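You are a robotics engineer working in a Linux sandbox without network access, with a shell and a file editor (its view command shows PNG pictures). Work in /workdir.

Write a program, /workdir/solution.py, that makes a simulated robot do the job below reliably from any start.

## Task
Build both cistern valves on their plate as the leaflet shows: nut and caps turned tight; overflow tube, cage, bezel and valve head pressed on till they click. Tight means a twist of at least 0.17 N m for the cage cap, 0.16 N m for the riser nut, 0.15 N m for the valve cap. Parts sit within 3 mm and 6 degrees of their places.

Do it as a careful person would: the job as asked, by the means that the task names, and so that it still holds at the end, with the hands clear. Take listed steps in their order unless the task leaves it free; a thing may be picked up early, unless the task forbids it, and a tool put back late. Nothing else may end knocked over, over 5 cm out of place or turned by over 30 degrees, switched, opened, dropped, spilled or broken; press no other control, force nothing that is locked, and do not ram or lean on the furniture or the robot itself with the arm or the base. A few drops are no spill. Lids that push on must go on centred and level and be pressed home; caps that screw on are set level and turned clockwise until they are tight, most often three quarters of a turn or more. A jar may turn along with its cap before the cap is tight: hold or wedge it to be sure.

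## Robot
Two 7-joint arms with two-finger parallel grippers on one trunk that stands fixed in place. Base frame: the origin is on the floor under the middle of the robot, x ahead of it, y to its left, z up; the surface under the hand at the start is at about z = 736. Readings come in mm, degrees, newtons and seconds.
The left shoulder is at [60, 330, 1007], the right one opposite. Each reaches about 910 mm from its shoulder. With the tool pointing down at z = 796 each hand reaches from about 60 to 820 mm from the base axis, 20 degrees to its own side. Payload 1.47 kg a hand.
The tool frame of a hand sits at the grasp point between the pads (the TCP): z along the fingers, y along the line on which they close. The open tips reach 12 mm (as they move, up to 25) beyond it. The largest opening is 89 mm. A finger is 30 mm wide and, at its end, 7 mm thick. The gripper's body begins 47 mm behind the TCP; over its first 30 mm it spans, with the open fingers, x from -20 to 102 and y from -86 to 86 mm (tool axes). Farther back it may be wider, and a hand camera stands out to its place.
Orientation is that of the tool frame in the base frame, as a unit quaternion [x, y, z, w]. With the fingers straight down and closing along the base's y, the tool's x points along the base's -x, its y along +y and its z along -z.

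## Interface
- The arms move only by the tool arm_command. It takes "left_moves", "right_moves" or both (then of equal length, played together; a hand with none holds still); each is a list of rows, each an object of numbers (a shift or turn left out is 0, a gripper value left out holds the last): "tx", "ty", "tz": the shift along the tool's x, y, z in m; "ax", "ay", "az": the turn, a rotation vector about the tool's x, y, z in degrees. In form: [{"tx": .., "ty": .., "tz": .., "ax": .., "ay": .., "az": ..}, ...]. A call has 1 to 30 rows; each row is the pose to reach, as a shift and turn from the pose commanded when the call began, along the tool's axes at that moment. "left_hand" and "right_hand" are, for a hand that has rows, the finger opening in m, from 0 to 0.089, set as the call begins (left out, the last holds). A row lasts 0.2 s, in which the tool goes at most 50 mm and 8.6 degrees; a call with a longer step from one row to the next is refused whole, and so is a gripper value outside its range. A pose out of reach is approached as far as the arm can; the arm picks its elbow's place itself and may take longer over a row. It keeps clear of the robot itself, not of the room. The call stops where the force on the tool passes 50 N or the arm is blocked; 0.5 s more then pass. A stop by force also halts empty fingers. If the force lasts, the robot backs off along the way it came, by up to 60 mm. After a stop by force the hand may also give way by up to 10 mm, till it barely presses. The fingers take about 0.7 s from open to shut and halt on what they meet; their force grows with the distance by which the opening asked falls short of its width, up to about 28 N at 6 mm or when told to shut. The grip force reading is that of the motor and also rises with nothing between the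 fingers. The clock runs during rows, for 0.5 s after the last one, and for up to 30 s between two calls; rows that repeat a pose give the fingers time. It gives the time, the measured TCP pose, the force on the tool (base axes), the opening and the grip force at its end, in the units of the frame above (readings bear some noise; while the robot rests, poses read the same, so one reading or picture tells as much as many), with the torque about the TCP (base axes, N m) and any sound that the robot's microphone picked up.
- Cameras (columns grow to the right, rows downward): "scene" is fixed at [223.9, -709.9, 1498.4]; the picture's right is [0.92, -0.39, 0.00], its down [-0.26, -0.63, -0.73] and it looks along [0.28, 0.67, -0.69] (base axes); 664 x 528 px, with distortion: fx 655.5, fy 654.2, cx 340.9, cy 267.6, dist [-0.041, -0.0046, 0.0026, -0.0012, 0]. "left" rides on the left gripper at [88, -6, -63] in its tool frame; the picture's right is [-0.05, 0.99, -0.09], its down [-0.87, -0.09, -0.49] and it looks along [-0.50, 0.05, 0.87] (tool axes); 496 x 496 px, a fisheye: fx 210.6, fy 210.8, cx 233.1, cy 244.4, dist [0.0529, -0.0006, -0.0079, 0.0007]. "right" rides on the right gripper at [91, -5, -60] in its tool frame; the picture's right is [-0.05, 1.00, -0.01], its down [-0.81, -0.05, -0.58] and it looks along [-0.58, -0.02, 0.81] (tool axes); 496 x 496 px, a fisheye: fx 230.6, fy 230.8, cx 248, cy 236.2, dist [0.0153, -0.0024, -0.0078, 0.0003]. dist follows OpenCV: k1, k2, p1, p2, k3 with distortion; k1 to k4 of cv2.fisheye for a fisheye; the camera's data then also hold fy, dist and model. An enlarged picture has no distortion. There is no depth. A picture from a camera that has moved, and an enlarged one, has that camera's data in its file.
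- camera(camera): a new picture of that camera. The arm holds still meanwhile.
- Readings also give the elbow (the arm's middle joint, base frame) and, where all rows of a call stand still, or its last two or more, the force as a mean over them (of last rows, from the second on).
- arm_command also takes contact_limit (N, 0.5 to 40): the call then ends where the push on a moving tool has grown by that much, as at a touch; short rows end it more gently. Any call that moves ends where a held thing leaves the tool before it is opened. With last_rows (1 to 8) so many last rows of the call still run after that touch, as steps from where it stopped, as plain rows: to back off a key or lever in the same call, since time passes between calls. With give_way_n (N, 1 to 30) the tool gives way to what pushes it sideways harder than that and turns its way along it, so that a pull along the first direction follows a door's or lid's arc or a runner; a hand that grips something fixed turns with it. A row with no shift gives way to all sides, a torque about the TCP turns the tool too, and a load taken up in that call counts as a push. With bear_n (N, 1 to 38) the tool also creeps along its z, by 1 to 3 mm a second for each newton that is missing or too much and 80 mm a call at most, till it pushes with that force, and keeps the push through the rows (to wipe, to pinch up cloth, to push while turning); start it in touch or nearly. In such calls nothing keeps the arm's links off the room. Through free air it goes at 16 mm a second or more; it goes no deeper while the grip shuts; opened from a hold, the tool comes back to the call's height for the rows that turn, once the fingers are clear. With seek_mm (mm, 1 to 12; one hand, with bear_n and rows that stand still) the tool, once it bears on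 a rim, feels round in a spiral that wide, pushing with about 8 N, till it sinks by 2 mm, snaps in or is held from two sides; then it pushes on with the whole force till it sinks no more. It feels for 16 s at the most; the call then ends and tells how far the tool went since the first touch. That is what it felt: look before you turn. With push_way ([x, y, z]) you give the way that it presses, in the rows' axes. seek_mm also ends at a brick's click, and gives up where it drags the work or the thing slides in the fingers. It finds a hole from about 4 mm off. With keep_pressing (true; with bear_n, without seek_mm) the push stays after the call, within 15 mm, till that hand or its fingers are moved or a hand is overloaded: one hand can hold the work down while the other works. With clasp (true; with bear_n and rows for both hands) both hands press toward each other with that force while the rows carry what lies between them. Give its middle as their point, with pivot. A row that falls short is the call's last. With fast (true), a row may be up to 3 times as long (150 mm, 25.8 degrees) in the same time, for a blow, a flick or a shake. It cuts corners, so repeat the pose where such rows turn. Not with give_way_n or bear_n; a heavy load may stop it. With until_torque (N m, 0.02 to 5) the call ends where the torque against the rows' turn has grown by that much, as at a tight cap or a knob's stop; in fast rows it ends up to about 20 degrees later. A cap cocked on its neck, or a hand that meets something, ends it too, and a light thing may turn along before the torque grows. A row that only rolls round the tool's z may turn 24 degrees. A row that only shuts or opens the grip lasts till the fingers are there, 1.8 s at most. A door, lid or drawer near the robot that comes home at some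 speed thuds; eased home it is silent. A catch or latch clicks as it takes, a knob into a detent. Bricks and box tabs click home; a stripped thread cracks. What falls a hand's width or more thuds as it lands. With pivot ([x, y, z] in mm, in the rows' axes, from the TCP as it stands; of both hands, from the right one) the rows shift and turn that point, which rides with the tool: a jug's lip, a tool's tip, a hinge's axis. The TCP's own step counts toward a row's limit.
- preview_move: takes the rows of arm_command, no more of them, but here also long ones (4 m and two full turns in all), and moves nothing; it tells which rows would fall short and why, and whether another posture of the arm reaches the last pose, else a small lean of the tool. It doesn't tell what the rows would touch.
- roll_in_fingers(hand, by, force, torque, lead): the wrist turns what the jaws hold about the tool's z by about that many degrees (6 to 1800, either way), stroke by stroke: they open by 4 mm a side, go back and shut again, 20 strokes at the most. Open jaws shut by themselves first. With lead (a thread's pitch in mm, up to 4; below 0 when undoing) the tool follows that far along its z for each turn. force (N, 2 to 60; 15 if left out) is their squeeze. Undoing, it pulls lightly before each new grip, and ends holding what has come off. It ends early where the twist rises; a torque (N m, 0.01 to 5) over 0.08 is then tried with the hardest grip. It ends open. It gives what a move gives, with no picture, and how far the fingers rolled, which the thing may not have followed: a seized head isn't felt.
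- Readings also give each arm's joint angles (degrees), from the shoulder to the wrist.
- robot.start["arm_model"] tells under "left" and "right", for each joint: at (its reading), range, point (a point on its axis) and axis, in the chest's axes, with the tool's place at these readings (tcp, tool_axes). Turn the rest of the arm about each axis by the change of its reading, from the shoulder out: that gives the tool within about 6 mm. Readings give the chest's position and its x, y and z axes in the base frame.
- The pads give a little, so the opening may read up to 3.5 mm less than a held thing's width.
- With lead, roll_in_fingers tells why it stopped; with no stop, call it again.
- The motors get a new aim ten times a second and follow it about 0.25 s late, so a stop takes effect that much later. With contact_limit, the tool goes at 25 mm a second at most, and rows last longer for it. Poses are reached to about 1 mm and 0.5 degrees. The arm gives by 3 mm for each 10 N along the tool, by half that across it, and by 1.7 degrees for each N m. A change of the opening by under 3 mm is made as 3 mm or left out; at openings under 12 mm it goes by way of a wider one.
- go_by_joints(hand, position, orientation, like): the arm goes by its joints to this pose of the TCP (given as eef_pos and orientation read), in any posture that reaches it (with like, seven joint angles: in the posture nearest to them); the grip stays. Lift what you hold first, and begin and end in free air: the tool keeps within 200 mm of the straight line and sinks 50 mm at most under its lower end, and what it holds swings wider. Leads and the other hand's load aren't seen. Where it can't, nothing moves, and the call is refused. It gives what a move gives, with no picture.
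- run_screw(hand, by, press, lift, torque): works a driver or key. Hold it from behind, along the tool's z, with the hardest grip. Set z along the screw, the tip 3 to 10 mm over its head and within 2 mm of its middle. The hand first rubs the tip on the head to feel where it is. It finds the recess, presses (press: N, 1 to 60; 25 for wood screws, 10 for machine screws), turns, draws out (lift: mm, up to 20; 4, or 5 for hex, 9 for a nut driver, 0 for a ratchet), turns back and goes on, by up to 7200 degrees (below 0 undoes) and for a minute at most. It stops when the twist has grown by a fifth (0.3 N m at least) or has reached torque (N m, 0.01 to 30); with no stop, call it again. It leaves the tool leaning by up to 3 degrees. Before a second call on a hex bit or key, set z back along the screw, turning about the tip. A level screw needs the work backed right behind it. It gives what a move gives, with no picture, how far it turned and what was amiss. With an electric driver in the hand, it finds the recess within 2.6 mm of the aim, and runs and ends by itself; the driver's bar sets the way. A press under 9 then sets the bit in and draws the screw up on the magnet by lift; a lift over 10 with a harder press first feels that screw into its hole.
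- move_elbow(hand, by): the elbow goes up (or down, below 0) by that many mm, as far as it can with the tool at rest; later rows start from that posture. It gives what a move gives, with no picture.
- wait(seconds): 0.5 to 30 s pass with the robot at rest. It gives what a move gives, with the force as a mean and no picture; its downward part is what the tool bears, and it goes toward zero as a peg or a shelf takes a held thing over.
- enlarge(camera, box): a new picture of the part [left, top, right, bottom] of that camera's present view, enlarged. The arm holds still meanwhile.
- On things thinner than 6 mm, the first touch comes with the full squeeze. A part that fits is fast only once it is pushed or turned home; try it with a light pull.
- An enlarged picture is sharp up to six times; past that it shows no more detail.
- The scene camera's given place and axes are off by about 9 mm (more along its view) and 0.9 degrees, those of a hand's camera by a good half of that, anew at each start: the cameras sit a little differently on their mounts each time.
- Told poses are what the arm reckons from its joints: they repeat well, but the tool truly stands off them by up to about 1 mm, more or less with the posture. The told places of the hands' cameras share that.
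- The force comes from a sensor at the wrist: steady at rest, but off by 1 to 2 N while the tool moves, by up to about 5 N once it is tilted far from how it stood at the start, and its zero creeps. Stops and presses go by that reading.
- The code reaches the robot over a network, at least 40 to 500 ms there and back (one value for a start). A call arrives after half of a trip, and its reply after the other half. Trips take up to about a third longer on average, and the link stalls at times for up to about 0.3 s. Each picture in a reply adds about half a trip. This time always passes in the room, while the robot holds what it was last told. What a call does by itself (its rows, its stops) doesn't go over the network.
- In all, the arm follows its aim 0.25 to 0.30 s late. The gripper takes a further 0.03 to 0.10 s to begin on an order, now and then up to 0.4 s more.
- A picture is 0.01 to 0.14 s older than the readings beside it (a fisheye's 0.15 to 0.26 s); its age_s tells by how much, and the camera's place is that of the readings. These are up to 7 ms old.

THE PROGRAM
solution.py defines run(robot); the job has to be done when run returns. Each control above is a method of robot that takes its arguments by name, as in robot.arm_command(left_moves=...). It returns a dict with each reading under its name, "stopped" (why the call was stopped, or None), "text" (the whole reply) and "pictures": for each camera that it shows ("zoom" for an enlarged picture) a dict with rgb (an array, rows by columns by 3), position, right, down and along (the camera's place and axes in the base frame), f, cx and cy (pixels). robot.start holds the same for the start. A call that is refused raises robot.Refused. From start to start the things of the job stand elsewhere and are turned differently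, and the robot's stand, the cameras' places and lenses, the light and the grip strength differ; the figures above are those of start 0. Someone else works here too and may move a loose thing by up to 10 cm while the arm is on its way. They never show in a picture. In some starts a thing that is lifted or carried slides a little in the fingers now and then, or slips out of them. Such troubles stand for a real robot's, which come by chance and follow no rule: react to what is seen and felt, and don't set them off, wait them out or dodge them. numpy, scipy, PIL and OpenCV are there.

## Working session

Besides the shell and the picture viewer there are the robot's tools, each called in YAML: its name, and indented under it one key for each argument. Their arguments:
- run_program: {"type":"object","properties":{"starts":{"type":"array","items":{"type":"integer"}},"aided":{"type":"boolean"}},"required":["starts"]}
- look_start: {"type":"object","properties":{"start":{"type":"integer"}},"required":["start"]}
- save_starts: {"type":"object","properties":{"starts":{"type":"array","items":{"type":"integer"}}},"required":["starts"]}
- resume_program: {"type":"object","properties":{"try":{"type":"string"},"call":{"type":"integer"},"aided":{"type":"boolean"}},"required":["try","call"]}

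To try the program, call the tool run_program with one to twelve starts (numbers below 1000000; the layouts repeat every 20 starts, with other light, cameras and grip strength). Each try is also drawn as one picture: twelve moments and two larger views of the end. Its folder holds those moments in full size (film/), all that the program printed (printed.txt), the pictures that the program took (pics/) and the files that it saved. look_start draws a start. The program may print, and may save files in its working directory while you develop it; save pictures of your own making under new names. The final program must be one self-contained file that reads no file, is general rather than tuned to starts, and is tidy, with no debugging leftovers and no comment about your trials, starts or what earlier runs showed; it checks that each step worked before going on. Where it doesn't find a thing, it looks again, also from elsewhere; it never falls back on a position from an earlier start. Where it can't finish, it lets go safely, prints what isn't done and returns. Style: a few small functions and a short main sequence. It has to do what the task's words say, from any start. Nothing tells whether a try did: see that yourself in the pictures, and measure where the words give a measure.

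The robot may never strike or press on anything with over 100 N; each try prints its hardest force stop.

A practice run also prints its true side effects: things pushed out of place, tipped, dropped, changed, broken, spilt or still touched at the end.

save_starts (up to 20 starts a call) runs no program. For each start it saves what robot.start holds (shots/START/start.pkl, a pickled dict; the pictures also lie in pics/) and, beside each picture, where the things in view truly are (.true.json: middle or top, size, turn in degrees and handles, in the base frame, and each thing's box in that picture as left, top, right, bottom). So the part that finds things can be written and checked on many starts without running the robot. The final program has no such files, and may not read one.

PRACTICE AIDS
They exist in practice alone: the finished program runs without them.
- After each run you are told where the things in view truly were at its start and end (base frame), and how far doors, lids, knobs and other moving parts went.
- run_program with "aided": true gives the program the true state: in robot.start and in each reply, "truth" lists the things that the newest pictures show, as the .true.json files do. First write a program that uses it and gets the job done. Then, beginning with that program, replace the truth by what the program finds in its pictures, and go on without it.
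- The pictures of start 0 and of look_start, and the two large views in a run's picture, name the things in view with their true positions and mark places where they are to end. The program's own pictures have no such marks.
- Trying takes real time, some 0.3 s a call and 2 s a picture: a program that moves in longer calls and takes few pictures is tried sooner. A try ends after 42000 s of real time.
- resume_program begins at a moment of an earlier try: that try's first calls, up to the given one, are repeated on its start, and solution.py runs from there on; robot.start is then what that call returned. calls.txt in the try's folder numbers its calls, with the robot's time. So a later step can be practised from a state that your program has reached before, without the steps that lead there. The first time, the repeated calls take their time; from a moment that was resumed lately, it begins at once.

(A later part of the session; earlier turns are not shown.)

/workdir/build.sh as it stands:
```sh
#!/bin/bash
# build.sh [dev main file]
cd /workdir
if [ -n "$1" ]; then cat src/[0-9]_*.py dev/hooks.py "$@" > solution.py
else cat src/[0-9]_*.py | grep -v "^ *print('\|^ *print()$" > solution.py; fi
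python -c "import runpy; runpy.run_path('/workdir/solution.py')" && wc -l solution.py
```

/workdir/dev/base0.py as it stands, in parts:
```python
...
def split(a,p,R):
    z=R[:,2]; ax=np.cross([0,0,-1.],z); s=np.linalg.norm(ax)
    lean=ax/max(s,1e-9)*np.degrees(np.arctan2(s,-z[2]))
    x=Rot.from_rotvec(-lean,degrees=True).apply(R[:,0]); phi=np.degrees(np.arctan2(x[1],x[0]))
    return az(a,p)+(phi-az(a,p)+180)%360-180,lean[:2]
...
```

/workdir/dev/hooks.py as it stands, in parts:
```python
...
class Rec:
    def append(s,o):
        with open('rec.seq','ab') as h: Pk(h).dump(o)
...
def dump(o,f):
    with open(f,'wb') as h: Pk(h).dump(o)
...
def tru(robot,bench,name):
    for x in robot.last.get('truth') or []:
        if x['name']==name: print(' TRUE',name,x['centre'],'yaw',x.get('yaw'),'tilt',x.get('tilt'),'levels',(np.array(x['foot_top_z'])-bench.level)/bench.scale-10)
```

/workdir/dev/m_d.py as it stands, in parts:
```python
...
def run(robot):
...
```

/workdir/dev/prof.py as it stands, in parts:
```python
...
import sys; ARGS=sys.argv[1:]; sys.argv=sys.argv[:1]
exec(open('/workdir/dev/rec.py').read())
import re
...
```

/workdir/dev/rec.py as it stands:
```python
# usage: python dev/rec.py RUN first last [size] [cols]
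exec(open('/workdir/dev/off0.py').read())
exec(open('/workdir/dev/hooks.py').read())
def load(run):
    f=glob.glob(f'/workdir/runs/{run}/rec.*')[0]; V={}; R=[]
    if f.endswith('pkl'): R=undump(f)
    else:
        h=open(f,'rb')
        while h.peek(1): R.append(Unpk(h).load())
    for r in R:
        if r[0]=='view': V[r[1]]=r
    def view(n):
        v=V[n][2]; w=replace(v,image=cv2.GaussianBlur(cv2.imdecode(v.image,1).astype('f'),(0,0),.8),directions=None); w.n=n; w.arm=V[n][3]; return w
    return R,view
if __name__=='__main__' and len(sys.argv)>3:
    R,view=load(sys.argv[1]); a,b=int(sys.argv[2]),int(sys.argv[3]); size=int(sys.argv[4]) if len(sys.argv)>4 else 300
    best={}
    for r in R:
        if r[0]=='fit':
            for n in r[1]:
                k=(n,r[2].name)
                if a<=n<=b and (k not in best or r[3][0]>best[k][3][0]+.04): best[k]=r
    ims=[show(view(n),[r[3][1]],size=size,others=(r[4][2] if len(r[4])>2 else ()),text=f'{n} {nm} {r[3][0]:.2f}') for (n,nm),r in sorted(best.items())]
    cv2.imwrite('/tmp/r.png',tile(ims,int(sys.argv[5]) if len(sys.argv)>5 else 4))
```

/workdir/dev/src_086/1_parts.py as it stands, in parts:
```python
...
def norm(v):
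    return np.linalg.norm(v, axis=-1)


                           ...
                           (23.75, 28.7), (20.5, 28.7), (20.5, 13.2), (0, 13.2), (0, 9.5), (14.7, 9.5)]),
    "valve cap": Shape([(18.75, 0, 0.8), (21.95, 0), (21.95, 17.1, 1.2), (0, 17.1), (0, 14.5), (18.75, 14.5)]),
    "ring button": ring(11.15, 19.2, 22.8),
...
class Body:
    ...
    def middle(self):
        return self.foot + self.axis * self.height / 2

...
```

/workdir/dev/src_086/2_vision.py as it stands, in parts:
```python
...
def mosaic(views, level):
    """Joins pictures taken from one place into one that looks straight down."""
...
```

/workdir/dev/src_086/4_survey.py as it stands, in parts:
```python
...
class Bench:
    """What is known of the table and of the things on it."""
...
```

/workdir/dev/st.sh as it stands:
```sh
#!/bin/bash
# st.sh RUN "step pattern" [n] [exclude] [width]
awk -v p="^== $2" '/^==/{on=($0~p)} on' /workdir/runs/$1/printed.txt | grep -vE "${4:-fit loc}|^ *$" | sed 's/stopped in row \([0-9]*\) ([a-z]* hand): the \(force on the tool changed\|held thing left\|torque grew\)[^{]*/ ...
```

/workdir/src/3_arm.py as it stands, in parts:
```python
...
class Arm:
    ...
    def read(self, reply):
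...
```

run_program:
  starts: [124,126,130,131,132,133,134,135,136,137]
  aided: true

```text
start 124: the program ran to its end; ended at 4457 s after 2365 calls; force stops 11, the hardest at 91 N; side effects: outlet cage is still touched; fill cap is still touched; picture: runs/088_start124/film.png
truly, at the start (base frame, mm): outlet seal middle [400.0, 506.0, 754.0], turned 1.0 degrees; half flush float middle [344.0, 292.0, 758.0], turned -88.0 degrees; float spacer middle [301.0, 353.0, 754.0], turned 126.0 degrees; full flush float middle [550.0, 504.0, 754.0], turned -102.0 degrees; ring button middle [598.0, 378.0, 757.0], turned -110.0 degrees; centre button middle [410.0, 54.0, 759.0], turned -160.0 degrees; cone washer middle [312.0, -98.0, 749.0], turned -9.0 degrees; grit filter middle [420.0, 12.0, 756.0], turned -165.0 degrees; riser pipe middle [405.0, -268.0, 790.0], turned -152.0 degrees; float stop middle [320.0, -202.0, 752.0], turned 81.0 degrees; fill float middle [650.0, -284.0, 765.0], turned 108.0 degrees; diaphragm middle [351.0, -4.0, 753.0], turned -46.0 degrees; overflow tube middle [367.0, 139.0, 762.0], turned 156.0 degrees; valve cage middle [459.0, 361.0, 778.0], turned -88.0 degrees; cage cap middle [714.0, 505.0, 757.0], turned 72.0 degrees; button bezel middle [593.0, 101.0, 760.0], turned 35.0 degrees
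truly, at the end (base frame, mm):

start 126: the program ran to its end; ended at 5779 s after 3477 calls; force stops 0; side effects: outlet ring on the floor; picture: runs/088_start126/film.png
truly, at the start (base frame, mm): outlet seal middle [649.0, 81.0, 752.0], turned 80.0 degrees; half flush float middle [339.0, 466.0, 756.0], turned -56.0 degrees; float spacer middle [433.0, -242.0, 752.0], turned 44.0 degrees; full flush float middle [468.0, 250.0, 752.0], turned -99.0 degrees; ring button middle [498.0, 327.0, 755.0], turned 92.0 degrees; centre button middle [375.0, 168.0, 757.0], turned 9.0 degrees; cone washer middle [517.0, -160.0, 747.0], turned -20.0 degrees; grit filter middle [355.0, -12.0, 754.0], turned -117.0 degrees; riser pipe middle [458.0, 80.0, 791.0], turned 164.0 degrees; float stop middle [646.0, -15.0, 750.0], turned -160.0 degrees; fill float middle [502.0, -306.0, 765.0], turned -179.0 degrees; diaphragm middle [566.0, 468.0, 751.0], turned 113.0 degrees; overflow tube middle [357.0, 254.0, 761.0], turned -160.0 degrees; valve cage middle [842.0, 349.0, 779.0], turned -24.0 degrees; cage cap middle [356.0, 360.0, 756.0], turned -159.0 degrees; button bezel middle [675.0, 174.0, 758.0], turned 44.0 degrees
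truly, at the end (base frame, mm): outlet seal middle [552.0, 140.0, 771.0], turned 62.0 degrees; half flush float middle [551.0, 140.0, 812.0], turned -68.0 degrees; float spacer middle [552.0, 140.0, 834.0], turned 70.0 degrees; full flush float middle [456.0, 166.0, 752.0], turned 177.0 degrees; ring button middle [549.0, 1661.0, 24.0], turned -110.0 degrees; centre button middle [532.0, 379.0, 757.0], turned -45.0 degrees; cone washer middle [549.0, 6.0, 778.0], turned -4.0 degrees; grit filter middle [549.0, 6.0, 814.0], turned -19.0 degrees; riser pipe middle [549.0, 6.0, 831.0], turned -40.0 degrees; float stop middle [549.0, 6.0, 798.0], turned -131.0 degrees; fill float middle [550.0, 6.0, 826.0], turned -102.0 degrees; diaphragm middle [549.0, 6.0, 893.0], turned 55.0 degrees; overflow tube middle [552.0, 140.0, 823.0], turned 51.0 degrees; valve cage middle [551.0, 140.0, 827.0], turned 63.0 degrees; cage cap middle [551.0, 140.0, 891.0], turned 16.0 degrees; button bezel middle [551.0, 140.0, 909.0], turned 63.0 degrees

start 130: the program ran to its end; ended at 4617 s after 2448 calls; force stops 0; side effects: none; picture: runs/088_start130/film.png
truly, at the start (base frame, mm): outlet seal middle [563.0, 167.0, 742.0], turned 16.0 degrees; half flush float middle [370.0, -270.0, 746.0], turned -14.0 degrees; float spacer middle [404.0, 110.0, 742.0], turned -101.0 degrees; full flush float middle [354.0, -52.0, 742.0], turned -44.0 degrees; ring button middle [300.0, -243.0, 745.0], turned -81.0 degrees; centre button middle [248.0, -513.0, 747.0], turned 99.0 degrees; cone washer middle [427.0, 31.0, 738.0], turned -43.0 degrees; grit filter middle [523.0, -202.0, 744.0], turned -166.0 degrees; riser pipe middle [248.0, -281.0, 778.0],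 turned -99.0 degrees; float stop middle [318.0, 106.0, 740.0], turned -136.0 degrees; fill float middle [268.0, -386.0, 754.0], turned 114.0 degrees; diaphragm middle [561.0, -481.0, 741.0], turned -126.0 degrees; overflow tube middle [376.0, 282.0, 750.0], turned 138.0 degrees; valve cage middle [709.0, 197.0, 766.0], turned 41.0 degrees; cage cap middle [607.0, -36.0, 746.0], turned 145.0 degrees; button bezel middle [324.0, -139.0, 748.0], turned -134.0 degrees
truly, at the end (base frame, mm): outlet seal middle [471.0, -63.0, 759.0], turned 40.0 degrees; half flush float middle [470.0, -62.0, 797.0], turned 18.0 degrees; float spacer middle [470.0, -63.0, 817.0], turned -117.0 degrees; full flush float middle [470.0, -62.0, 834.0], turned 66.0 degrees; ring button middle [469.0, -62.0, 896.0], turned -95.0 degrees; centre button middle [470.0, -63.0, 898.0], turned -115.0 degrees; cone washer middle [459.0, -185.0, 766.0], turned -4.0 degrees; grit filter middle [459.0, -185.0, 799.0], turned 118.0 degrees; riser pipe middle [459.0, -185.0, 814.0], turned 174.0 degrees; float stop middle [458.0, -185.0, 784.0], turned -157.0 degrees; fill float middle [459.0, -185.0, 810.0], turned 10.0 degrees; diaphragm middle [458.0, -185.0, 871.0], turned -94.0 degrees; overflow tube middle [471.0, -63.0, 807.0], turned -137.0 degrees; valve cage middle [470.0, -63.0, 810.0], turned 29.0 degrees; cage cap middle [470.0, -63.0, 869.0], turned 71.0 degrees; button bezel middle [470.0, -63.0, 886.0], turned -15.0 degrees

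start 131: the program ran to its end; ended at 3900 s after 2519 calls; force stops 0; side effects: none; picture: runs/088_start131/film.png
truly, at the start (base frame, mm): outlet seal middle [624.0, -248.0, 743.0], turned 52.0 degrees; half flush float middle [734.0, -292.0, 747.0], turned -180.0 degrees; float spacer middle [481.0, -298.0, 743.0], turned 149.0 degrees; full flush float middle [721.0, 165.0, 742.0], turned -80.0 degrees; ring button middle [483.0, 307.0, 746.0], turned 101.0 degrees; centre button middle [693.0, 300.0, 747.0], turned -57.0 degrees; cone washer middle [516.0, -39.0, 738.0], turned 32.0 degrees; grit filter middle [700.0, -51.0, 745.0], turned 26.0 degrees; riser pipe middle [741.0, -115.0, 780.0], turned -112.0 degrees; float stop middle [435.0, -379.0, 741.0], turned -82.0 degrees; fill float middle [416.0, -446.0, 754.0], turned 95.0 degrees; diaphragm middle [812.0, 395.0, 742.0], turned 98.0 degrees; overflow tube middle [505.0, 31.0, 751.0], turned 131.0 degrees; valve cage middle [889.0, 180.0, 768.0], turned -78.0 degrees; cage cap middle [567.0, 233.0, 746.0], turned -138.0 degrees; button bezel middle [527.0, -96.0, 748.0], turned -168.0 degrees
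truly, at the end (base frame, mm): outlet seal middle [638.0, -27.0, 760.0], turned 172.0 degrees; half flush float middle [638.0, -27.0, 799.0], turned 19.0 degrees; float spacer middle [638.0, -27.0, 821.0], turned 164.0 degrees; full flush float middle [638.0, -27.0, 838.0], turned -81.0 degrees; ring button middle [637.0, -27.0, 903.0], turned -123.0 degrees; centre button middle [637.0, -27.0, 904.0], turned -64.0 degrees; cone washer middle [623.0, -154.0, 767.0], turned -47.0 degrees; grit filter middle [624.0, -155.0, 801.0], turned -62.0 degrees; riser pipe middle [623.0, -155.0, 817.0], turned -149.0 degrees; float stop middle [623.0, -155.0, 786.0], turned -145.0 degrees; fill float middle [623.0, -155.0, 813.0], turned 151.0 degrees; diaphragm middle [622.0, -154.0, 877.0], turned 14.0 degrees; overflow tube middle [638.0, -27.0, 810.0], turned 55.0 degrees; valve cage middle [637.0, -28.0, 813.0], turned 98.0 degrees; cage cap middle [637.0, -28.0, 875.0], turned -152.0 degrees; button bezel middle [637.0, -28.0, 892.0], turned 72.0 degrees

start 132: the program ran to its end; ended at 4014 s after 2383 calls; force stops 0; side effects: outlet seal was dropped, not set down; picture: runs/088_start132/film.png
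truly, at the start (base frame, mm): outlet seal middle [634.0, 477.0, 749.0], turned -86.0 degrees; half flush float middle [628.0, -197.0, 753.0], turned -120.0 degrees; float spacer middle [289.0, 360.0, 749.0], turned 113.0 degrees; full flush float middle [661.0, -356.0, 749.0], turned -156.0 degrees; ring button middle [413.0, 517.0, 752.0], turned -15.0 degrees; centre button middle [436.0, 387.0, 753.0], turned -49.0 degrees; cone washer middle [388.0, -163.0, 744.0], turned 155.0 degrees; grit filter middle [523.0, -306.0, 751.0], turned 47.0 degrees; riser pipe middle [325.0, -23.0, 785.0], turned 18.0 degrees; float stop middle [315.0, -190.0, 747.0], turned -161.0 degrees; fill float middle [502.0, 330.0, 760.0], turned -168.0 degrees; diaphragm middle [310.0, 22.0, 748.0], turned 179.0 degrees; overflow tube middle [295.0, 492.0, 757.0], turned 127.0 degrees; valve cage middle [605.0, 340.0, 799.0], turned -89.0 degrees; cage cap middle [737.0, -214.0, 752.0], turned -20.0 degrees; button bezel middle [351.0, -291.0, 755.0], turned 166.0 degrees
truly, at the end (base frame, mm): outlet seal middle [574.0, 331.0, 749.0], turned -41.0 degrees; half flush float middle [582.0, -270.0, 753.0], turned 91.0 degrees; float spacer middle [485.0, 620.0, 749.0], turned 116.0 degrees; full flush float middle [678.0, -366.0, 749.0], turned -30.0 degrees; ring button middle [437.0, 547.0, 752.0], turned -12.0 degrees; centre button middle [653.0, 427.0, 753.0], turned -161.0 degrees; cone washer middle [481.0, -40.0, 773.0], turned 157.0 degrees; grit filter middle [487.0, -222.0, 751.0], turned 120.0 degrees; riser pipe middle [630.0, -485.0, 785.0], turned 125.0 degrees; float stop middle [483.0, 458.0, 747.0], turned 40.0 degrees; fill float middle [605.0, 596.0, 760.0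], turned 18.0 degrees; diaphragm middle [413.0, -174.0, 748.0], turned -47.0 degrees; overflow tube middle [581.0, 499.0, 792.0], turned 179.0 degrees; valve cage middle [438.0, -534.0, 799.0], turned 20.0 degrees; cage cap middle [607.0, -150.0, 752.0], turned 82.0 degrees; button bezel middle [351.0, -276.0, 755.0], turned 102.0 degrees

start 133: the program ran to its end; ended at 5378 s after 2714 calls; force stops 0; side effects: fill cap on the floor; picture: runs/088_start133/film.png
truly, at the start (base frame, mm): outlet seal middle [427.0, 210.0, 750.0], turned 156.0 degrees; half flush float middle [562.0, 496.0, 753.0], turned 74.0 degrees; float spacer middle [595.0, 549.0, 750.0], turned 18.0 degrees; full flush float middle [394.0, 396.0, 750.0], turned -87.0 degrees; ring button middle [448.0, -235.0, 752.0], turned -2.0 degrees; centre button middle [311.0, 474.0, 754.0], turned 88.0 degrees; cone washer middle [442.0, 18.0, 745.0], turned -168.0 degrees; grit filter middle [608.0, 220.0, 752.0], turned 37.0 degrees; riser pipe middle [590.0, -111.0, 786.0], turned -3.0 degrees; float stop middle [412.0, -104.0, 748.0], turned 103.0 degrees; fill float middle [499.0, -130.0, 761.0], turned -16.0 degrees; diaphragm middle [424.0, 324.0, 749.0], turned -123.0 degrees; overflow tube middle [672.0, 97.0, 758.0], turned 14.0 degrees; valve cage middle [715.0, 470.0, 774.0], turned 47.0 degrees; cage cap middle [667.0, -242.0, 753.0], turned 68.0 degrees; button bezel middle [536.0, 333.0, 755.0], turned 133.0 degrees
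truly, at the end (base frame, mm): outlet seal middle [551.0, 165.0, 767.0], turned 140.0 degrees; half flush float middle [508.0, 474.0, 753.0], turned 67.0 degrees; float spacer middle [604.0, 595.0, 750.0], turned 135.0 degrees; full flush float middle [364.0, 690.0, 750.0], turned -106.0 degrees; ring button middle [653.0, -246.0, 752.0], turned 16.0 degrees; centre button middle [508.0, -78.0, 754.0], turned 121.0 degrees; cone washer middle [565.0, 42.0, 774.0], turned 129.0 degrees; grit filter middle [565.0, 43.0, 807.0], turned 152.0 degrees; riser pipe middle [556.0, -174.0, 786.0], turned -117.0 degrees; float stop middle [436.0, -101.0, 748.0], turned -171.0 degrees; fill float middle [460.0, 595.0, 761.0], turned 76.0 degrees; diaphragm middle [436.0, 114.0, 749.0], turned -29.0 degrees; overflow tube middle [722.0, 185.0, 758.0], turned 5.0 degrees; valve cage middle [629.0, 475.0, 799.0], turned -51.0 degrees; cage cap middle [532.0, 715.0, 753.0], turned 53.0 degrees; button bezel middle [515.0, 328.0, 755.0], turned 110.0 degrees

start 134: the program ran to its end; ended at 4979 s after 2384 calls; force stops 0; side effects: outlet cage on the floor; picture: runs/088_start134/film.png
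truly, at the start (base frame, mm): outlet seal middle [602.0, -147.0, 756.0], turned 71.0 degrees; half flush float middle [595.0, 196.0, 760.0], turned 45.0 degrees; float spacer middle [420.0, -262.0, 756.0], turned -125.0 degrees; full flush float middle [318.0, -292.0, 756.0], turned -40.0 degrees; ring button middle [340.0, -110.0, 759.0], turned -8.0 degrees; centre button middle [551.0, -267.0, 761.0], turned 164.0 degrees; cone washer middle [441.0, -98.0, 752.0], turned 80.0 degrees; grit filter middle [288.0, -457.0, 758.0], turned -88.0 degrees; riser pipe middle [617.0, -345.0, 793.0], turned -54.0 degrees; float stop middle [503.0, 65.0, 754.0], turned 92.0 degrees; fill float middle [309.0, -361.0, 768.0], turned 166.0 degrees; diaphragm middle [511.0, 243.0, 755.0], turned 114.0 degrees; overflow tube middle [442.0, 260.0, 764.0], turned 180.0 degrees; valve cage middle [512.0, 429.0, 781.0], turned 24.0 degrees; cage cap middle [360.0, 337.0, 760.0], turned 123.0 degrees; button bezel middle [408.0, -561.0, 762.0], turned -133.0 degrees
truly, at the end (base frame, mm):

start 135: the program ran to its end; ended at 5710 s after 3075 calls; force stops 1, the hardest at 69 N; side effects: none; picture: runs/088_start135/film.png
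truly, at the start (base frame, mm): outlet seal middle [568.0, -288.0, 756.0], turned -83.0 degrees; half flush float middle [690.0, 582.0, 760.0], turned 0.0 degrees; float spacer middle [437.0, -20.0, 756.0], turned 2.0 degrees; full flush float middle [421.0, 110.0, 756.0], turned 158.0 degrees; ring button middle [484.0, 356.0, 759.0], turned 59.0 degrees; centre button middle [793.0, 349.0, 760.0], turned 55.0 degrees; cone washer middle [520.0, -213.0, 751.0], turned 30.0 degrees; grit filter middle [617.0, -133.0, 758.0], turned 69.0 degrees; riser pipe middle [737.0, -199.0, 793.0], turned -159.0 degrees; float stop middle [453.0, -366.0, 754.0], turned 150.0 degrees; fill float middle [710.0, 108.0, 767.0], turned 175.0 degrees; diaphragm middle [774.0, 5.0, 755.0], turned 5.0 degrees; overflow tube middle [441.0, 459.0, 764.0], turned -120.0 degrees; valve cage middle [849.0, 507.0, 781.0], turned -27.0 degrees; cage cap middle [500.0, 86.0, 759.0], turned -157.0 degrees; button bezel middle [605.0, 349.0, 762.0], turned 22.0 degrees
truly, at the end (base frame, mm): outlet seal middle [472.0, 23.0, 756.0], turned 52.0 degrees; half flush float middle [567.0, 254.0, 760.0], turned -179.0 degrees; float spacer middle [460.0, -102.0, 756.0], turned -31.0 degrees; full flush float middle [422.0, 92.0, 756.0], turned 157.0 degrees; ring button middle [556.0, 353.0, 759.0], turned 7.0 degrees; centre button middle [437.0, 12.0, 762.0], turned -78.0 degrees; cone washer middle [550.0, 217.0, 758.0], turned 60.0 degrees; grit filter middle [621.0, -131.0, 758.0], turned 150.0 degrees; riser pipe middle [605.0, -438.0, 793.0], turned -178.0 degrees; float stop middle [580.0, -149.0, 764.0], turned -41.0 degrees; fill float middle [484.0, 690.0, 767.0], turned 172.0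 degrees; diaphragm middle [636.0, 42.0, 768.0], turned 46.0 degrees; overflow tube middle [629.0, 474.0, 800.0], turned -171.0 degrees; valve cage middle [458.0, 191.0, 807.0], turned 133.0 degrees; cage cap middle [628.0, -294.0, 759.0], turned 161.0 degrees; button bezel middle [493.0, -346.0, 762.0], turned -68.0 degrees

start 136: the program ran to its end; ended at 5802 s after 3038 calls; force stops 0; side effects: fill riser on the floor; picture: runs/088_start136/film.png
truly, at the start (base frame, mm): outlet seal middle [450.0, -374.0, 747.0], turned -167.0 degrees; half flush float middle [461.0, -79.0, 751.0], turned -86.0 degrees; float spacer middle [575.0, -367.0, 747.0], turned 110.0 degrees; full flush float middle [430.0, -267.0, 747.0], turned 47.0 degrees; ring button middle [435.0, 138.0, 750.0], turned 47.0 degrees; centre button middle [550.0, -498.0, 752.0], turned -42.0 degrees; cone washer middle [720.0, -257.0, 741.0], turned 89.0 degrees; grit filter middle [455.0, 45.0, 749.0], turned -131.0 degrees; riser pipe middle [369.0, -208.0, 786.0], turned -118.0 degrees; float stop middle [644.0, -270.0, 745.0], turned -119.0 degrees; fill float middle [687.0, -68.0, 759.0], turned -148.0 degrees; diaphragm middle [475.0, 225.0, 746.0], turned -31.0 degrees; overflow tube middle [855.0, 237.0, 755.0], turned -34.0 degrees; valve cage middle [710.0, 194.0, 773.0], turned 88.0 degrees; cage cap middle [468.0, 371.0, 750.0], turned 28.0 degrees; button bezel middle [551.0, 248.0, 753.0], turned 105.0 degrees
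truly, at the end (base frame, mm): outlet seal middle [570.0, -32.0, 765.0], turned -44.0 degrees; half flush float middle [455.0, -153.0, 751.0], turned -42.0 degrees; float spacer middle [532.0, -365.0, 747.0], turned 110.0 degrees; full flush float middle [604.0, -606.0, 747.0], turned -65.0 degrees; ring button middle [476.0, 73.0, 750.0], turned 23.0 degrees; centre button middle [556.0, -438.0, 752.0], turned -58.0 degrees; cone washer middle [557.0, -165.0, 773.0], turned -63.0 degrees; grit filter middle [556.0, -166.0, 809.0], turned -131.0 degrees; riser pipe middle [-299.0, -417.0, 12.0], turned 115.0 degrees; float stop middle [653.0, -437.0, 745.0], turned 148.0 degrees; fill float middle [628.0, -318.0, 759.0], turned 161.0 degrees; diaphragm middle [579.0, 138.0, 746.0], turned -113.0 degrees; overflow tube middle [570.0, -32.0, 819.0], turned -69.0 degrees; valve cage middle [417.0, 42.0, 773.0], turned 125.0 degrees; cage cap middle [532.0, 474.0, 750.0], turned 28.0 degrees; button bezel middle [388.0, -678.0, 753.0], turned 17.0 degrees

start 137: the program ran to its end; ended at 6117 s after 3425 calls; force stops 0; side effects: outlet spacer on the floor; fill stop was dropped, not set down; picture: runs/088_start137/film.png
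truly, at the start (base frame, mm): outlet seal middle [506.0, 224.0, 759.0], turned -142.0 degrees; half flush float middle [403.0, -168.0, 763.0], turned 96.0 degrees; float spacer middle [325.0, 458.0, 759.0], turned 171.0 degrees; full flush float middle [404.0, 96.0, 759.0], turned 57.0 degrees; ring button middle [427.0, -49.0, 762.0], turned -150.0 degrees; centre button middle [683.0, 386.0, 764.0], turned 21.0 degrees; cone washer middle [538.0, -133.0, 754.0], turned 175.0 degrees; grit filter middle [516.0, -243.0, 761.0], turned 165.0 degrees; riser pipe middle [452.0, -259.0, 799.0], turned 37.0 degrees; float stop middle [610.0, -103.0, 757.0], turned 71.0 degrees; fill float middle [618.0, 68.0, 771.0], turned 131.0 degrees; diaphragm middle [460.0, -147.0, 758.0], turned -81.0 degrees; overflow tube middle [629.0, 321.0, 767.0], turned 115.0 degrees; valve cage middle [509.0, 373.0, 786.0], turned -152.0 degrees; cage cap middle [327.0, 325.0, 763.0], turned 127.0 degrees; button bezel middle [677.0, -214.0, 765.0], turned -66.0 degrees
truly, at the end (base frame, mm): outlet seal middle [523.0, 114.0, 778.0], turned -166.0 degrees; half flush float middle [523.0, 114.0, 819.0], turned 24.0 degrees; float spacer middle [413.0, 372.0, 19.0], turned 162.0 degrees; full flush float middle [442.0, 36.0, 765.0], turned -29.0 degrees; ring button middle [180.0, 30.0, 66.0], turned -95.0 degrees; centre button middle [628.0, 402.0, 764.0], turned -28.0 degrees; cone washer middle [522.0, -21.0, 785.0], turned -149.0 degrees; grit filter middle [521.0, -22.0, 822.0], turned -166.0 degrees; riser pipe middle [522.0, -22.0, 838.0], turned 67.0 degrees; float stop middle [580.0, -77.0, 765.0], turned 99.0 degrees; fill float middle [604.0, 546.0, 771.0], turned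 157.0 degrees; diaphragm middle [461.0, 546.0, 758.0], turned 52.0 degrees; overflow tube middle [523.0, 114.0, 831.0], turned 138.0 degrees; valve cage middle [484.0, 306.0, 813.0], turned 31.0 degrees; cage cap middle [508.0, -414.0, 763.0], turned -151.0 degrees; button bezel middle [652.0, -366.0, 765.0], turned -107.0 degrees
```

```bash
cd /workdir && cat > dev/drops.py <<'E'
import re,sys,glob
tot=bad=0
for d in sorted(d for p in sys.argv[1:] for d in glob.glob(f'/workdir/runs/{p}*')):
    t=open(d+'/printed.txt',errors='ignore').read(); out=[]
    for m in re.finditer(r'== (.*?) at call (\d+).*?(?=\n== |\Z)',t,re.S):
        ev=[]
        for l in m[0].split('\n'):
            if 'TESTDROP' in l: ev.append('D'+l.split('height ')[1]); tot+=1
            elif l.startswith('At the') and 'test drop' not in l:
                x=re.sub(r'^At the [a-z ]*: ','',l).replace(m[1],'').replace('the ','').strip()
                for a,b in (('is not where it was.','gone'),('is nowhere to be seen.','nowhere'),('no way to take .','noway')): x=x.replace(a,b)
                ev.append(re.sub(r'stopped in row \d+ \(\w+ hand\)','',x)[:44])
            elif l.startswith('Stopped'): ev.append('FAIL'); bad+=1
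            elif l.startswith(' NOGRIP'): ev.append('ng')
            elif 'too high' in l: ev.append('high')
            elif 'Error' in l: ev.append(l[:60])
        c=[]
        for e in ev:
            if c and c[-1][0]==e: c[-1][1]+=1
            else: c.append([e,1])
        if ev: out.append(f"{m[1].split()[0] if 'float' in m[1].split()[-1] or 'button' in m[1].split()[-1] else m[1].split()[-1]}{'@'+m[2] if len(ev)>1 else ''}:"+','.join(e+('×%d'%n if n>1 else '') for e,n in c))
    print(d[-12:],' | '.join(out)); print()
print(tot,bad)
E
python dev/drops.py 088
```

```text
088_start124 washer@125:D69,ng,gone,ng,noway,ng,noway,gone×3,FAIL | seal@353:gone,D53,gone | filter@485:D59,fingers missed .,gone,right arm, on its way, : held thing left too | pipe:D133 | half:D48 | nut:right arm, on its way, : held thing left too | spacer:D36 | stop:D47 | full:D41 | fill:D81 | cage@1261:D91,gone×3,ng,noway,ng,noway,nowhere,FAIL | head@1724:left arm did not get where it should.,gone×2,nowhere,gone,right arm, on its way, : force on tool passe,gone,FAIL | cap:D61 | diaphragm@2100:D97,left arm did not get where it should.×3 | bezel:D73 | cap@2275:D102,right arm did not get where it should.×6,FAIL

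088_start126 washer@129:caught on inlet.×2,ng,noway,ng,noway,ng×2,noway,nowhere | filter@594:D73,left arm, on its way, : held thing left tool | tube:D40 | pipe@1024:D54,right arm, on its way, : arm was blocked (ar×2,right arm, on its way, : held thing left too | half:D60 | nut:D132 | spacer@1621:D61,gone | full@1771:D57,gone×2,nowhere×4,FAIL | fill:D80 | cage:left arm, on its way, : held thing left tool | head:D80 | cap@2579:left arm did not get where it should.,D42 | cap:D154 | ring@3150:D152,gone×3,fingers missed .,gone,is not on its valve.,FAIL | centre:D111

088_start130 seal:D114 | filter:D65 | tube:D115 | pipe:D55 | half:D55 | nut:D124 | stop:D48 | full:D93 | fill:D119 | cage:D51 | head@1532:D95,ng | diaphragm:D49 | bezel@1871:D50,gone | cap:D42 | centre:D48

088_start131 filter:D107 | tube:D88 | half:D125 | nut@665:D90,right arm, on its way, : held thing left too | stop:D59 | fill@1198:D49,right arm, on its way, : held thing left too | cage:D94 | head:D49 | diaphragm:D42 | cap:D36 | ring:D67 | centre:D30

088_start132 washer@125:D108,ng,noway | seal@250:D148,nowhere×6,FAIL | filter:D59 | tube@818:D45,left arm, on its way, : held thing left tool | pipe@925:D44,right arm, on its way, : held thing left too | half:D42 | nut:D109 | spacer:D60 | stop:D71 | full:D107 | fill:D132 | cage:D120 | head:D41 | cap@1577:D97,gone | diaphragm@1705:D42,left arm, on its way, : held thing left tool×2 | bezel@1966:D41,gone×6,FAIL | cap:D42 | ring:D42 | centre:D120

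088_start133 washer@129:gone,D54 | seal:D48 | filter:D59 | tube@494:left arm, on its way, : held thing left tool,gone,ng,noway,nowhere×4,FAIL | pipe@952:D54,ng | half:D66 | nut@1103:D107,right arm, on its way, : held thing left too | spacer:D114 | stop:D109 | full:D55 | fill:D61 | cage@1490:D58,left arm, on its way, : held thing left tool | head:D57 | cap:D108 | diaphragm@1765:gone,D77 | bezel@1844:D102,gone | cap@2043:D110,nowhere×6,FAIL | ring:D108 | centre:D78

088_start134 washer@128:did not come along.,D41,gone×3,ng,gone×2,FAIL | seal@364:D64,gone | filter:D108 | tube:D51 | pipe:D98 | half:D49 | nut@805:gone,D60,fingers missed .,ng,gone×3,ng,gone,FAIL | spacer:D101 | stop:D60 | full:D55 | fill:D109 | cage@1265:D59,nowhere×6,FAIL | head:D42 | cap:left arm, on its way, : held thing left tool | diaphragm@1853:D43,left arm did not get where it should. | bezel@1955:D120,right hand did not feel table. | cap:D42 | ring@2152:D42,ng,noway,ng,gone×2,fingers missed . | centre:D120

088_start135 washer@125:D89,gone,ng,noway,gone×4,FAIL | seal@313:gone,D113,fingers missed .×5,FAIL | tube:D47 | pipe:D60 | half@741:D107,gone,nowhere×5,FAIL | nut@1220:D108,ng,gone | spacer:D70 | stop:D109 | fill:D63 | cage:D125 | head@1657:D138,ng,noway,ng,noway,ng,noway,ng,noway,gone,ng,gone,FAIL | cap@1890:D137,left hand did not feel table.,fingers missed . | diaphragm@2126:D101,ng,noway,ng,noway,ng,noway,ng,noway,fingers missed .×2,FAIL | bezel@2537:D138,ng,noway | cap:left arm, on its way, : held thing left tool | ring:D139 | centre@2776:D125,gone,fingers missed .,ng,gone,left arm did not get where it should.,left hand did not feel table.,ng,gone,FAIL

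088_start136 washer:D60 | seal:D114 | tube:D46 | pipe@525:D44,ng,noway,ng,noway,gone×2,nowhere×2,FAIL | half@930:D102,gone×2,nowhere×4,FAIL | nut:D60 | spacer:D48 | stop@1415:right arm did not get where it should.,D60 | full:D41 | fill:D114 | cage@1659:D125,nowhere×6,FAIL | head@2127:D150,something is in way to .,gone | cap@2292:D48,left arm, on its way, : held thing left tool | diaphragm:D48 | bezel@2450:D51,right hand did not feel table.×2 | cap:D86 | ring@2634:fingers missed .,gone×2,nowhere,right hand did not feel table.,gone,D47,FAIL | centre:right arm, on its way, : held thing left too

088_start137 seal:D126 | tube:D126 | half:D60 | nut:D83 | spacer@1038:D127,ng,noway,nowhere×5,FAIL | stop@1509:D166,gone×5,ng,noway,FAIL | full@1796:D106,gone×2,ng,noway,something is in way to .,could not be brought to its valve.,gone,FAIL | fill:D169 | cage:D62 | head:D119 | cap:D144 | diaphragm:D107 | bezel:D125 | cap@2878:D143,fingers missed . | ring@3068:D162,fingers missed .,ng,gone,fingers missed .,gone×3,FAIL | centre:D163

158 27
```

```bash
cd /workdir && ./build.sh; ls -la --time-style=full-iso runs/088_start126 | head -8; dev/st.sh 088_start126 "cone washer" 90 "fit loc|fit \[|press #... \[2|TOUCH|^ *#" 250 | cut -c1-260; grep -h -A2 "^ washer w" runs/088*/printed.txt | grep -v "fit loc\|^--" | paste - - | cut -c1-200
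```

```text
1715 solution.py
total 425248
drwxr-xr-x   4 agent agent      4096 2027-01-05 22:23:33.405871808 +0000 .
drwxr-xr-x 255 agent agent     12288 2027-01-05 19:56:36.217549547 +0000 ..
-rw-r--r--   1 agent agent     83631 1970-01-01 00:00:00.000000000 +0000 calls.txt
drwxr-xr-x   2 agent agent      4096 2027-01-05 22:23:32.913871790 +0000 film
-rw-r--r--   1 agent agent   1170360 1970-01-01 00:00:00.000000000 +0000 film.png
drwxr-xr-x   2 agent agent     73728 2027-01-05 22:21:25.501379803 +0000 pics
-rw-r--r--   1 agent agent    127315 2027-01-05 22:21:41.525867719 +0000 printed.txt
== cone washer at call 129 185s
 grip right [517.84 -160.43 766.56] [-0. -0. -10.32] w 30.8 22 cone washer
 measure cone washer right 0.88 col 0.4 [-0.43 -1.26 0.13]
 press #140 [2. 755.94] 61.7:4(0,0) 61.8:1(-1,0) drift [-1.1 0.]
 close cone washer 30.8 -3.6
 LOAD cone washer right 0.78 [-0.18 -0.33 -0.03]
 held [0.31 -0.17 27.1] [-0.04 -0.] [([0.3 -0.1 -3.8] 0)]
 measure inlet right 0.83 [0.05 -0.06 -0.63]
 LOAD cone washer right 0.79 [0.61 -0.1 -0.31]
 held [0.23 0.44 27.41] [-0.07 0.01] [([-0.7 -0.7 -4.3] 0)]
 lower #161 [28.26 40.26] 42.3<0.3> 41.5<0.9> 41.7<0.2> 40.5<0.2> 39.4<0.3> 39.1<0.5>1(0) 37.9<0.5>1(1) 37.0<0.5>2(1) 35.4<0.7> end [-0.28 -0.66]
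 press #168 [10. 826.58] 34.0:2(-0,1) 30.9:0(0,-0) 29.2:1(0,-1) 27.5:1(0,-1) 27.2:2(2,-1) 25.5:1(1,-1) 26.0:-1(1,0) drift [0.3 -1.4]
 washer w 31.2 of 30.8 [-0.26 -1.07 -12.61]
 LOAD cone washer right 0.45 [-0.46 -0.12 5.61]
 held [0.1 0. 21.81] [-0.18 -0.12] [([-0.5 -1.2 -2.8] 9)]
 spot [651.97 -366.04 761.01] [0.12 0.18 3.]
At the cone washer: the cone washer caught on the inlet.
stock 19 level 739.2 scale 1.071 full flush float [469. 250. 748.]; float spacer [435. -242. 748.]; riser pipe [459. 80. 788.]; centre button [376. 168. 753.]; outlet seal [650. 81. 748.]; fill float [503. -306. 761.]; valve head [421. 3. 755.]; half
 grip right [654.22 -365.63 766.66] [-0. -0. 3.43] w 30.8 22 cone washer
 measure cone washer right 0.81 col 0.5 [0.15 0.17 0.24]
 press #203 [2. 756.14] 61.6:4(-1,-1) 61.7:1(-0,-0) drift [0.3 -0.1]
 close cone washer 30.8 -3.6
 LOAD cone washer right 0.78 [0.11 -0.08 -0.3]
 held [-0.12 0.11 27.77] [-0.34 -0.01] [([0.4 -0.3 -4.1] 0)]
 measure inlet right 0.84 [-0.06 -0.08 -0.87]
 LOAD cone washer right 0.79 [0.19 -0.44 0.03]
 held [-0.55 0.31 27.73] [-0.23 -0.04] [([-0.2 -0.8 -4.9] 0)]
 lower #221 [28.26 40.26] 42.4<0.3> 41.4<0.3> 40.5<0.3>0(1) 40.0<0.4>1(1) 39.8<0.6>1(1) 38.5<0.5>0(1) end [-0.55 -0.24]
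 press #228 [10. 826.02] 36.2:1(-0,1) 33.0:0(0,-1) 30.5:0(-0,-1) 28.5:0(-0,-1) 26.4:0(-0,-1) 26.3:0(-0,-1) drift [-2.4 1.]
 washer w 26.4 of 30.8 [-2.79 0.95 -11.76]
 LOAD cone washer right 0.32 [0.21 0.08 7.41]
 held [-0.55 0.31 27.73] [-0.23 -0.04] [([-2.8 1.6 24.6] 0)]
 spot [652.7 -365.82 766.94] [0.07 0.22 -5.94]
At the cone washer: the cone washer caught on the inlet.
stock 18 level 739.2 scale 1.071 full flush float [469. 250. 748.]; float spacer [435. -242. 748.]; riser pipe [459. 80. 788.]; centre button [376. 168. 753.]; outlet seal [650. 81. 748.]; fill float [503. -306. 761.]; valve head [421. 3. 755.]; half
stock 18 level 739.2 scale 1.071 full flush float [469. 250. 748.]; float spacer [435. -242. 748.]; riser pipe [459. 80. 788.]; centre button [376. 168. 753.]; outlet seal [650. 81. 748.]; fill float [503. -306. 761.]; valve head [421. 3. 755.]; half
stock 18 level 739.2 scale 1.071 full flush float [469. 250. 748.]; float spacer [435. -242. 748.]; riser pipe [459. 80. 788.]; centre button [376. 168. 753.]; outlet seal [650. 81. 748.]; fill float [503. -306. 761.]; valve head [421. 3. 755.]; half
stock 19 level 739.2 scale 1.071 full flush float [469. 250. 748.]; float spacer [435. -242. 748.]; riser pipe [459. 80. 788.]; centre button [376. 168. 753.]; outlet seal [650. 81. 748.]; fill float [503. -306. 761.]; valve head [421. 3. 755.]; half
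 NOGRIP cone washer [956.44 -232.46 739.15] ax[0. -0.] s1.071
At the cone washer: no way to take the cone washer.
stock 18 level 739.2 scale 1.071 full flush float [469. 250. 748.]; float spacer [435. -242. 748.]; riser pipe [459. 80. 788.]; centre button [376. 168. 753.]; outlet seal [650. 81. 748.]; fill float [503. -306. 761.]; valve head [421. 3. 755.]; half
stock 18 level 739.2 scale 1.071 full flush float [469. 250. 748.]; float spacer [435. -242. 748.]; riser pipe [459. 80. 788.]; centre button [376. 168. 753.]; outlet seal [650. 81. 748.]; fill float [503. -306. 761.]; valve head [421. 3. 755.]; half
stock 18 level 739.2 scale 1.071 full flush float [469. 250. 748.]; float spacer [435. -242. 748.]; riser pipe [459. 80. 788.]; centre button [376. 168. 753.]; outlet seal [650. 81. 748.]; fill float [503. -306. 761.]; valve head [421. 3. 755.]; half
stock 19 level 739.2 scale 1.071 full flush float [469. 250. 748.]; float spacer [435. -242. 748.]; riser pipe [459. 80. 788.]; centre button [376. 168. 753.]; outlet seal [650. 81. 748.]; fill float [503. -306. 761.]; valve head [421. 3. 755.]; half
 NOGRIP cone washer [654.87 298.65 739.55] ax[-0. 0.] s1.071
At the cone washer: no way to take the cone washer.
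stock 18 level 739.2 scale 1.071 full flush float [469. 250. 748.]; float spacer [435. -242. 748.]; riser pipe [459. 80. 788.]; centre button [376. 168. 753.]; outlet seal [650. 81. 748.]; fill float [503. -306. 761.]; valve head [421. 3. 755.]; half
stock 18 level 739.2 scale 1.071 full flush float [469. 250. 748.]; float spacer [435. -242. 748.]; riser pipe [459. 80. 788.]; centre button [376. 168. 753.]; outlet seal [650. 81. 748.]; fill float [503. -306. 761.]; valve head [421. 3. 755.]; half
stock 18 level 739.2 scale 1.071 full flush float [469. 250. 748.]; float spacer [435. -242. 748.]; riser pipe [459. 80. 788.]; centre button [376. 168. 753.]; outlet seal [650. 81. 748.]; fill float [503. -306. 761.]; valve head [421. 3. 755.]; half
stock 19 level 739.2 scale 1.071 full flush float [469. 250. 748.]; float spacer [435. -242. 748.]; riser pipe [459. 80. 788.]; centre button [376. 168. 753.]; outlet seal [650. 81. 748.]; fill float [503. -306. 761.]; valve head [421. 3. 755.]; half
 NOGRIP cone washer [771.89 -201.04 739.15] ax[-0. -0.] s1.071
 grip right [717.13 -191.2 780.53] [-0. 0. 138.07] w 41.9 22 riser nut
 measure riser nut right 0.82 col 0.4 [-0.76 1.72 0.02]
 press #451 [2. 754.04] 59.4:3(-1,-0) 59.5:0(-0,-1) drift [0.3 0.1]
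 close riser nut 41.9 -0.3
 LOAD riser nut right 0.87 [-0.02 0.41 -0.89]
 held [0.09 -0.04 41.08] [0.3 0.19] []
 spot [651.72 -389.85 780.29] [-0.24 -0.26 -4.49]
 NOGRIP cone washer [771.89 -201.04 739.15] ax[-0. -0.] s1.071
At the cone washer: no way to take the cone washer.
stock 18 level 739.2 scale 1.071 full flush float [469. 250. 748.]; float spacer [435. -242. 748.]; riser pipe [459. 80. 788.]; centre button [376. 168. 753.]; outlet seal [650. 81. 748.]; fill float [503. -306. 761.]; valve head [421. 3. 755.]; half
stock 18 level 739.2 scale 1.071 full flush float [469. 250. 748.]; float spacer [435. -242. 748.]; riser pipe [459. 80. 788.]; centre button [376. 168. 753.]; outlet seal [650. 81. 748.]; fill float [503. -306. 761.]; valve head [421. 3. 755.]; half
stock 18 level 739.2 scale 1.071 full flush float [469. 250. 748.]; float spacer [435. -242. 748.]; riser pipe [459. 80. 788.]; centre button [376. 168. 753.]; outlet seal [650. 81. 748.]; fill float [503. -306. 761.]; valve head [421. 3. 755.]; half
stock 18 level 739.2 scale 1.071 full flush float [469. 250. 748.]; float spacer [435. -242. 748.]; riser pipe [459. 80. 788.]; centre button [376. 168. 753.]; outlet seal [650. 81. 748.]; fill float [503. -306. 761.]; valve head [421. 3. 755.]; half
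At the cone washer: the cone washer is nowhere to be seen.
 after 0.75 col 0.6 [-0.13 0.04 -0.85] left cone washer hid 0.20
 TRUE cone washer [549.0 5.0 778.0] yaw -4.0 tilt 0 levels [22.5 29.97]
 after 0.75 col 0.4 [-0.11 0.19 -0.7] left cone washer hid 0.19
 TRUE cone washer [549.0 5.0 778.0] yaw -4.0 tilt 0 levels [22.5 29.97]
 washer w 31.2 of 30.8 [ -0.26  -1.07 -12.61]	  LOAD cone washer right 0.45 [-0.46 -0.12  5.61]
 washer w 26.4 of 30.8 [ -2.79   0.95 -11.76]	  LOAD cone washer right 0.32 [0.21 0.08 7.41]
 washer w 27.3 of 28.3 [ -0.54   0.29 -11.78]	  LOAD cone washer left 0.45 [ 0.01  0.19 -0.06]
 washer w 29.2 of 29.4 [  0.48   0.16 -11.76]	  LOAD cone washer right 0.66 [-0.36 -0.19  4.91]
 washer w 27.7 of 28.6 [ -1.02   1.61 -15.72]	  LOAD cone washer left 0.58 [-0.05  0.21  2.58]
 washer w 27.9 of 28.6 [ -0.12  -0.51 -12.19]	  LOAD cone washer left 0.53 [-0.15  0.23  1.73]
 washer w 30.4 of 31.2 [  0.42  -0.18 -11.98]	  LOAD cone washer right 0.57 [ 0.12 -0.1   0.07]
 washer w 31.4 of 31.2 [ -0.12   0.19 -11.96]	  LOAD cone washer left 0.46 [-0.42 -0.15 -0.02]
```

```bash
cd /workdir && mkdir -p /tmp/cases && cat > dev/cases.py <<'E'
# python dev/cases.py RUN : stores each search for a fallen part as a case, with the truth
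import sys; run=sys.argv[1]; sys.argv=sys.argv[:1]
exec(open('/workdir/dev/rec.py').read())
R,view=load(run); d='runs/'+run
ns=[r[1] for r in R if r[0]=='view']; lev={r[1]:r[2] for r in R if r[0]=='mosaic'}; TR={r[1]:r[4] for r in R if r[0]=='view'}
steps=[(int(l.split('call ')[1].split(',')[0]),l[3:].split(' at call')[0]) for l in open(d+'/printed.txt') if l.startswith('== ')]
def mos(n):
    v=mosaic([view(k) for k in ns[ns.index(-n)-5:ns.index(-n)+1]],lev[n])
    return replace(v,image=cv2.imencode('.png',np.nan_to_num(np.clip(v.image*64,1,65000)).astype('u2'),[cv2.IMWRITE_PNG_COMPRESSION,1])[1])
ST=[r for r in R if r[0]=='stock']
dump((ST[0][2],[mos(n) for n in ST[0][1]]),f'/tmp/cases/{run}_first.pkl')
groups={}
for st in ST[1:]: groups.setdefault(st[1][0],[]).append(st)
cases={}
for g in groups.values():
    st=g[-1]; name=[s for n,s in steps if n<-st[1][0]][-1]
    T=[x for n in st[1] for k in ns[ns.index(-n)-5:ns.index(-n)+1] for x in TR[k] or [] if x['name']==name]
    T=T[-1] if T else None
    key=(name,tuple(np.round(T['centre'])) if T else 0 if name not in('riser nut','valve head','valve cap') else st[1][0])
    c=cases.setdefault(key,dict(name=name,T=T,bench=g[0][2],views=[],n=-st[1][0],got=[]))
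    if len(st[1])>len(c['views']): c['views']=st[1]
    c['got'].append(st[2]['loose'].get(name))
for c in cases.values():
    T=c['T']; e=lambda x:'none' if x is None else '%.0f'%norm((x.middle-T['centre'])[:2]) if T else str(x.middle[:2].round())
    if not T or len(c['got'])>1 or e(c['got'][0])=='none' or float(e(c['got'][0]))>5:
        b=Bench(); b.__dict__.update(c['bench'])
        print(run[-3:],c['n'],c['name'],*((T['centre'][:2],'z%.0f'%(T['foot_top_z'][0]-b.level),'t%s'%T.get('tilt'),'plate%.0f'%norm((b.plate-T['centre'])[:,:2]).min()) if T else ()),'got',*map(e,c['got']),flush=True)
    c['views']=[mos(n) for n in c['views']]; dump(c,f"/tmp/cases/{run}_{c['n']:04d}.pkl"); c['views']=None
E
time (ls -d runs/088* | xargs -n1 basename | xargs -P2 -n1 python dev/cases.py | sort -n -k1 -k2 | sed 's/\.0//g; s/  */ /g'); du -sh /tmp/cases
```

```text
4.0K	/tmp/casesTraceback (most recent call last):
  File "/workdir/dev/cases.py", line 4, in <module>
    R,view=load(run); d='runs/'+run
           ~~~~^^^^^
  File "<string>", line 5, in load
IndexError: list index out of range
Traceback (most recent call last):
  File "/workdir/dev/cases.py", line 4, in <module>
    R,view=load(run); d='runs/'+run
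           ~~~~^^^^^
  File "<string>", line 5, in load
IndexError: list index out of range
Traceback (most recent call last):
  File "/workdir/dev/cases.py", line 4, in <module>
    R,view=load(run); d='runs/'+run
           ~~~~^^^^^
  File "<string>", line 5, in load
IndexError: list index out of range
Traceback (most recent call last):
  File "/workdir/dev/cases.py", line 4, in <module>
    R,view=load(run); d='runs/'+run
           ~~~~^^^^^
  File "<string>", line 5, in load
IndexError: list index out of range
Traceback (most recent call last):
  File "/workdir/dev/cases.py", line 4, in <module>
    R,view=load(run); d='runs/'+run
           ~~~~^^^^^
  File "<string>", line 5, in load
IndexError: list index out of range
Traceback (most recent call last):
  File "/workdir/dev/cases.py", line 4, in <module>
    R,view=load(run); d='runs/'+run
           ~~~~^^^^^
  File "<string>", line 5, in load
IndexError: list index out of range
Traceback (most recent call last):
  File "/workdir/dev/cases.py", line 4, in <module>
    R,view=load(run); d='runs/'+run
           ~~~~^^^^^
  File "<string>", line 5, in load
IndexError: list index out of range
Traceback (most recent call last):
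  File "/workdir/dev/cases.py", line 4, in <module>
    R,view=load(run); d='runs/'+run
           ~~~~^^^^^
  File "<string>", line 5, in load
IndexError: list index out of range
Traceback (most recent call last):
  File "/workdir/dev/cases.py", line 4, in <module>
    R,view=load(run); d='runs/'+run
           ~~~~^^^^^
  File "<string>", line 5, in load
IndexError: list index out of range
Traceback (most recent call last):
  File "/workdir/dev/cases.py", line 4, in <module>
    R,view=load(run); d='runs/'+run
           ~~~~^^^^^
  File "<string>", line 5, in load
IndexError: list index out of range

real	0m3.454s
user	0m6.251s
sys	0m0.548s
```

```bash
cd /workdir; uptime; ls -la runs/088_start126 | head -40; ls runs/088_start126/pics | wc -l; du -sh runs; df -h .
```

```text
 05:21:55 up  9:36,  0 users,  load average: 0.14, 0.07, 0.02
total 425248
drwxr-xr-x   4 agent agent      4096 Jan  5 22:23 .
drwxr-xr-x 255 agent agent     12288 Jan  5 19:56 ..
-rw-r--r--   1 agent agent     83631 Jan  1  1970 calls.txt
drwxr-xr-x   2 agent agent      4096 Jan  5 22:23 film
-rw-r--r--   1 agent agent   1170360 Jan  1  1970 film.png
drwxr-xr-x   2 agent agent     73728 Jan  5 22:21 pics
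-rw-r--r--   1 agent agent    127315 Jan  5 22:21 printed.txt
-rw-r--r--   1 agent agent 402240315 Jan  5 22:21 rec.seq
-rw-r--r--   1 agent agent     94272 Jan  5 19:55 solution.py
-rw-r--r--   1 agent agent   1577256 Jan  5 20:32 state1024.pkl
-rw-r--r--   1 agent agent   1577361 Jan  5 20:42 state1230.pkl
-rw-r--r--   1 agent agent   1576908 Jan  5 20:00 state129.pkl
-rw-r--r--   1 agent agent   1577268 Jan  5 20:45 state1312.pkl
-rw-r--r--   1 agent agent   1577175 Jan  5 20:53 state1621.pkl
-rw-r--r--   1 agent agent   1577488 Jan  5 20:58 state1735.pkl
-rw-r--r--   1 agent agent   1577390 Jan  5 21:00 state1771.pkl
-rw-r--r--   1 agent agent   1578107 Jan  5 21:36 state2260.pkl
-rw-r--r--   1 agent agent   1578014 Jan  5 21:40 state2347.pkl
-rw-r--r--   1 agent agent   1577921 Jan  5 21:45 state2492.pkl
-rw-r--r--   1 agent agent   1577828 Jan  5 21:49 state2579.pkl
-rw-r--r--   1 agent agent   1577932 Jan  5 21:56 state2786.pkl
-rw-r--r--   1 agent agent   1577883 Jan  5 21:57 state2827.pkl
-rw-r--r--   1 agent agent   1577785 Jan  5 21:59 state2880.pkl
-rw-r--r--   1 agent agent   1577692 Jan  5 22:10 state3150.pkl
-rw-r--r--   1 agent agent   1579300 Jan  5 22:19 state3410.pkl
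-rw-r--r--   1 agent agent   1579305 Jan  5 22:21 state3474.pkl
-rw-r--r--   1 agent agent   1577489 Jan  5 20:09 state540.pkl
-rw-r--r--   1 agent agent   1577440 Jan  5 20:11 state594.pkl
-rw-r--r--   1 agent agent   1577349 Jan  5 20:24 state849.pkl
2432
12G	runs
Filesystem      Size  Used Avail Use% Mounted on
/dev/vda        252G   13G   69G  16% /
```

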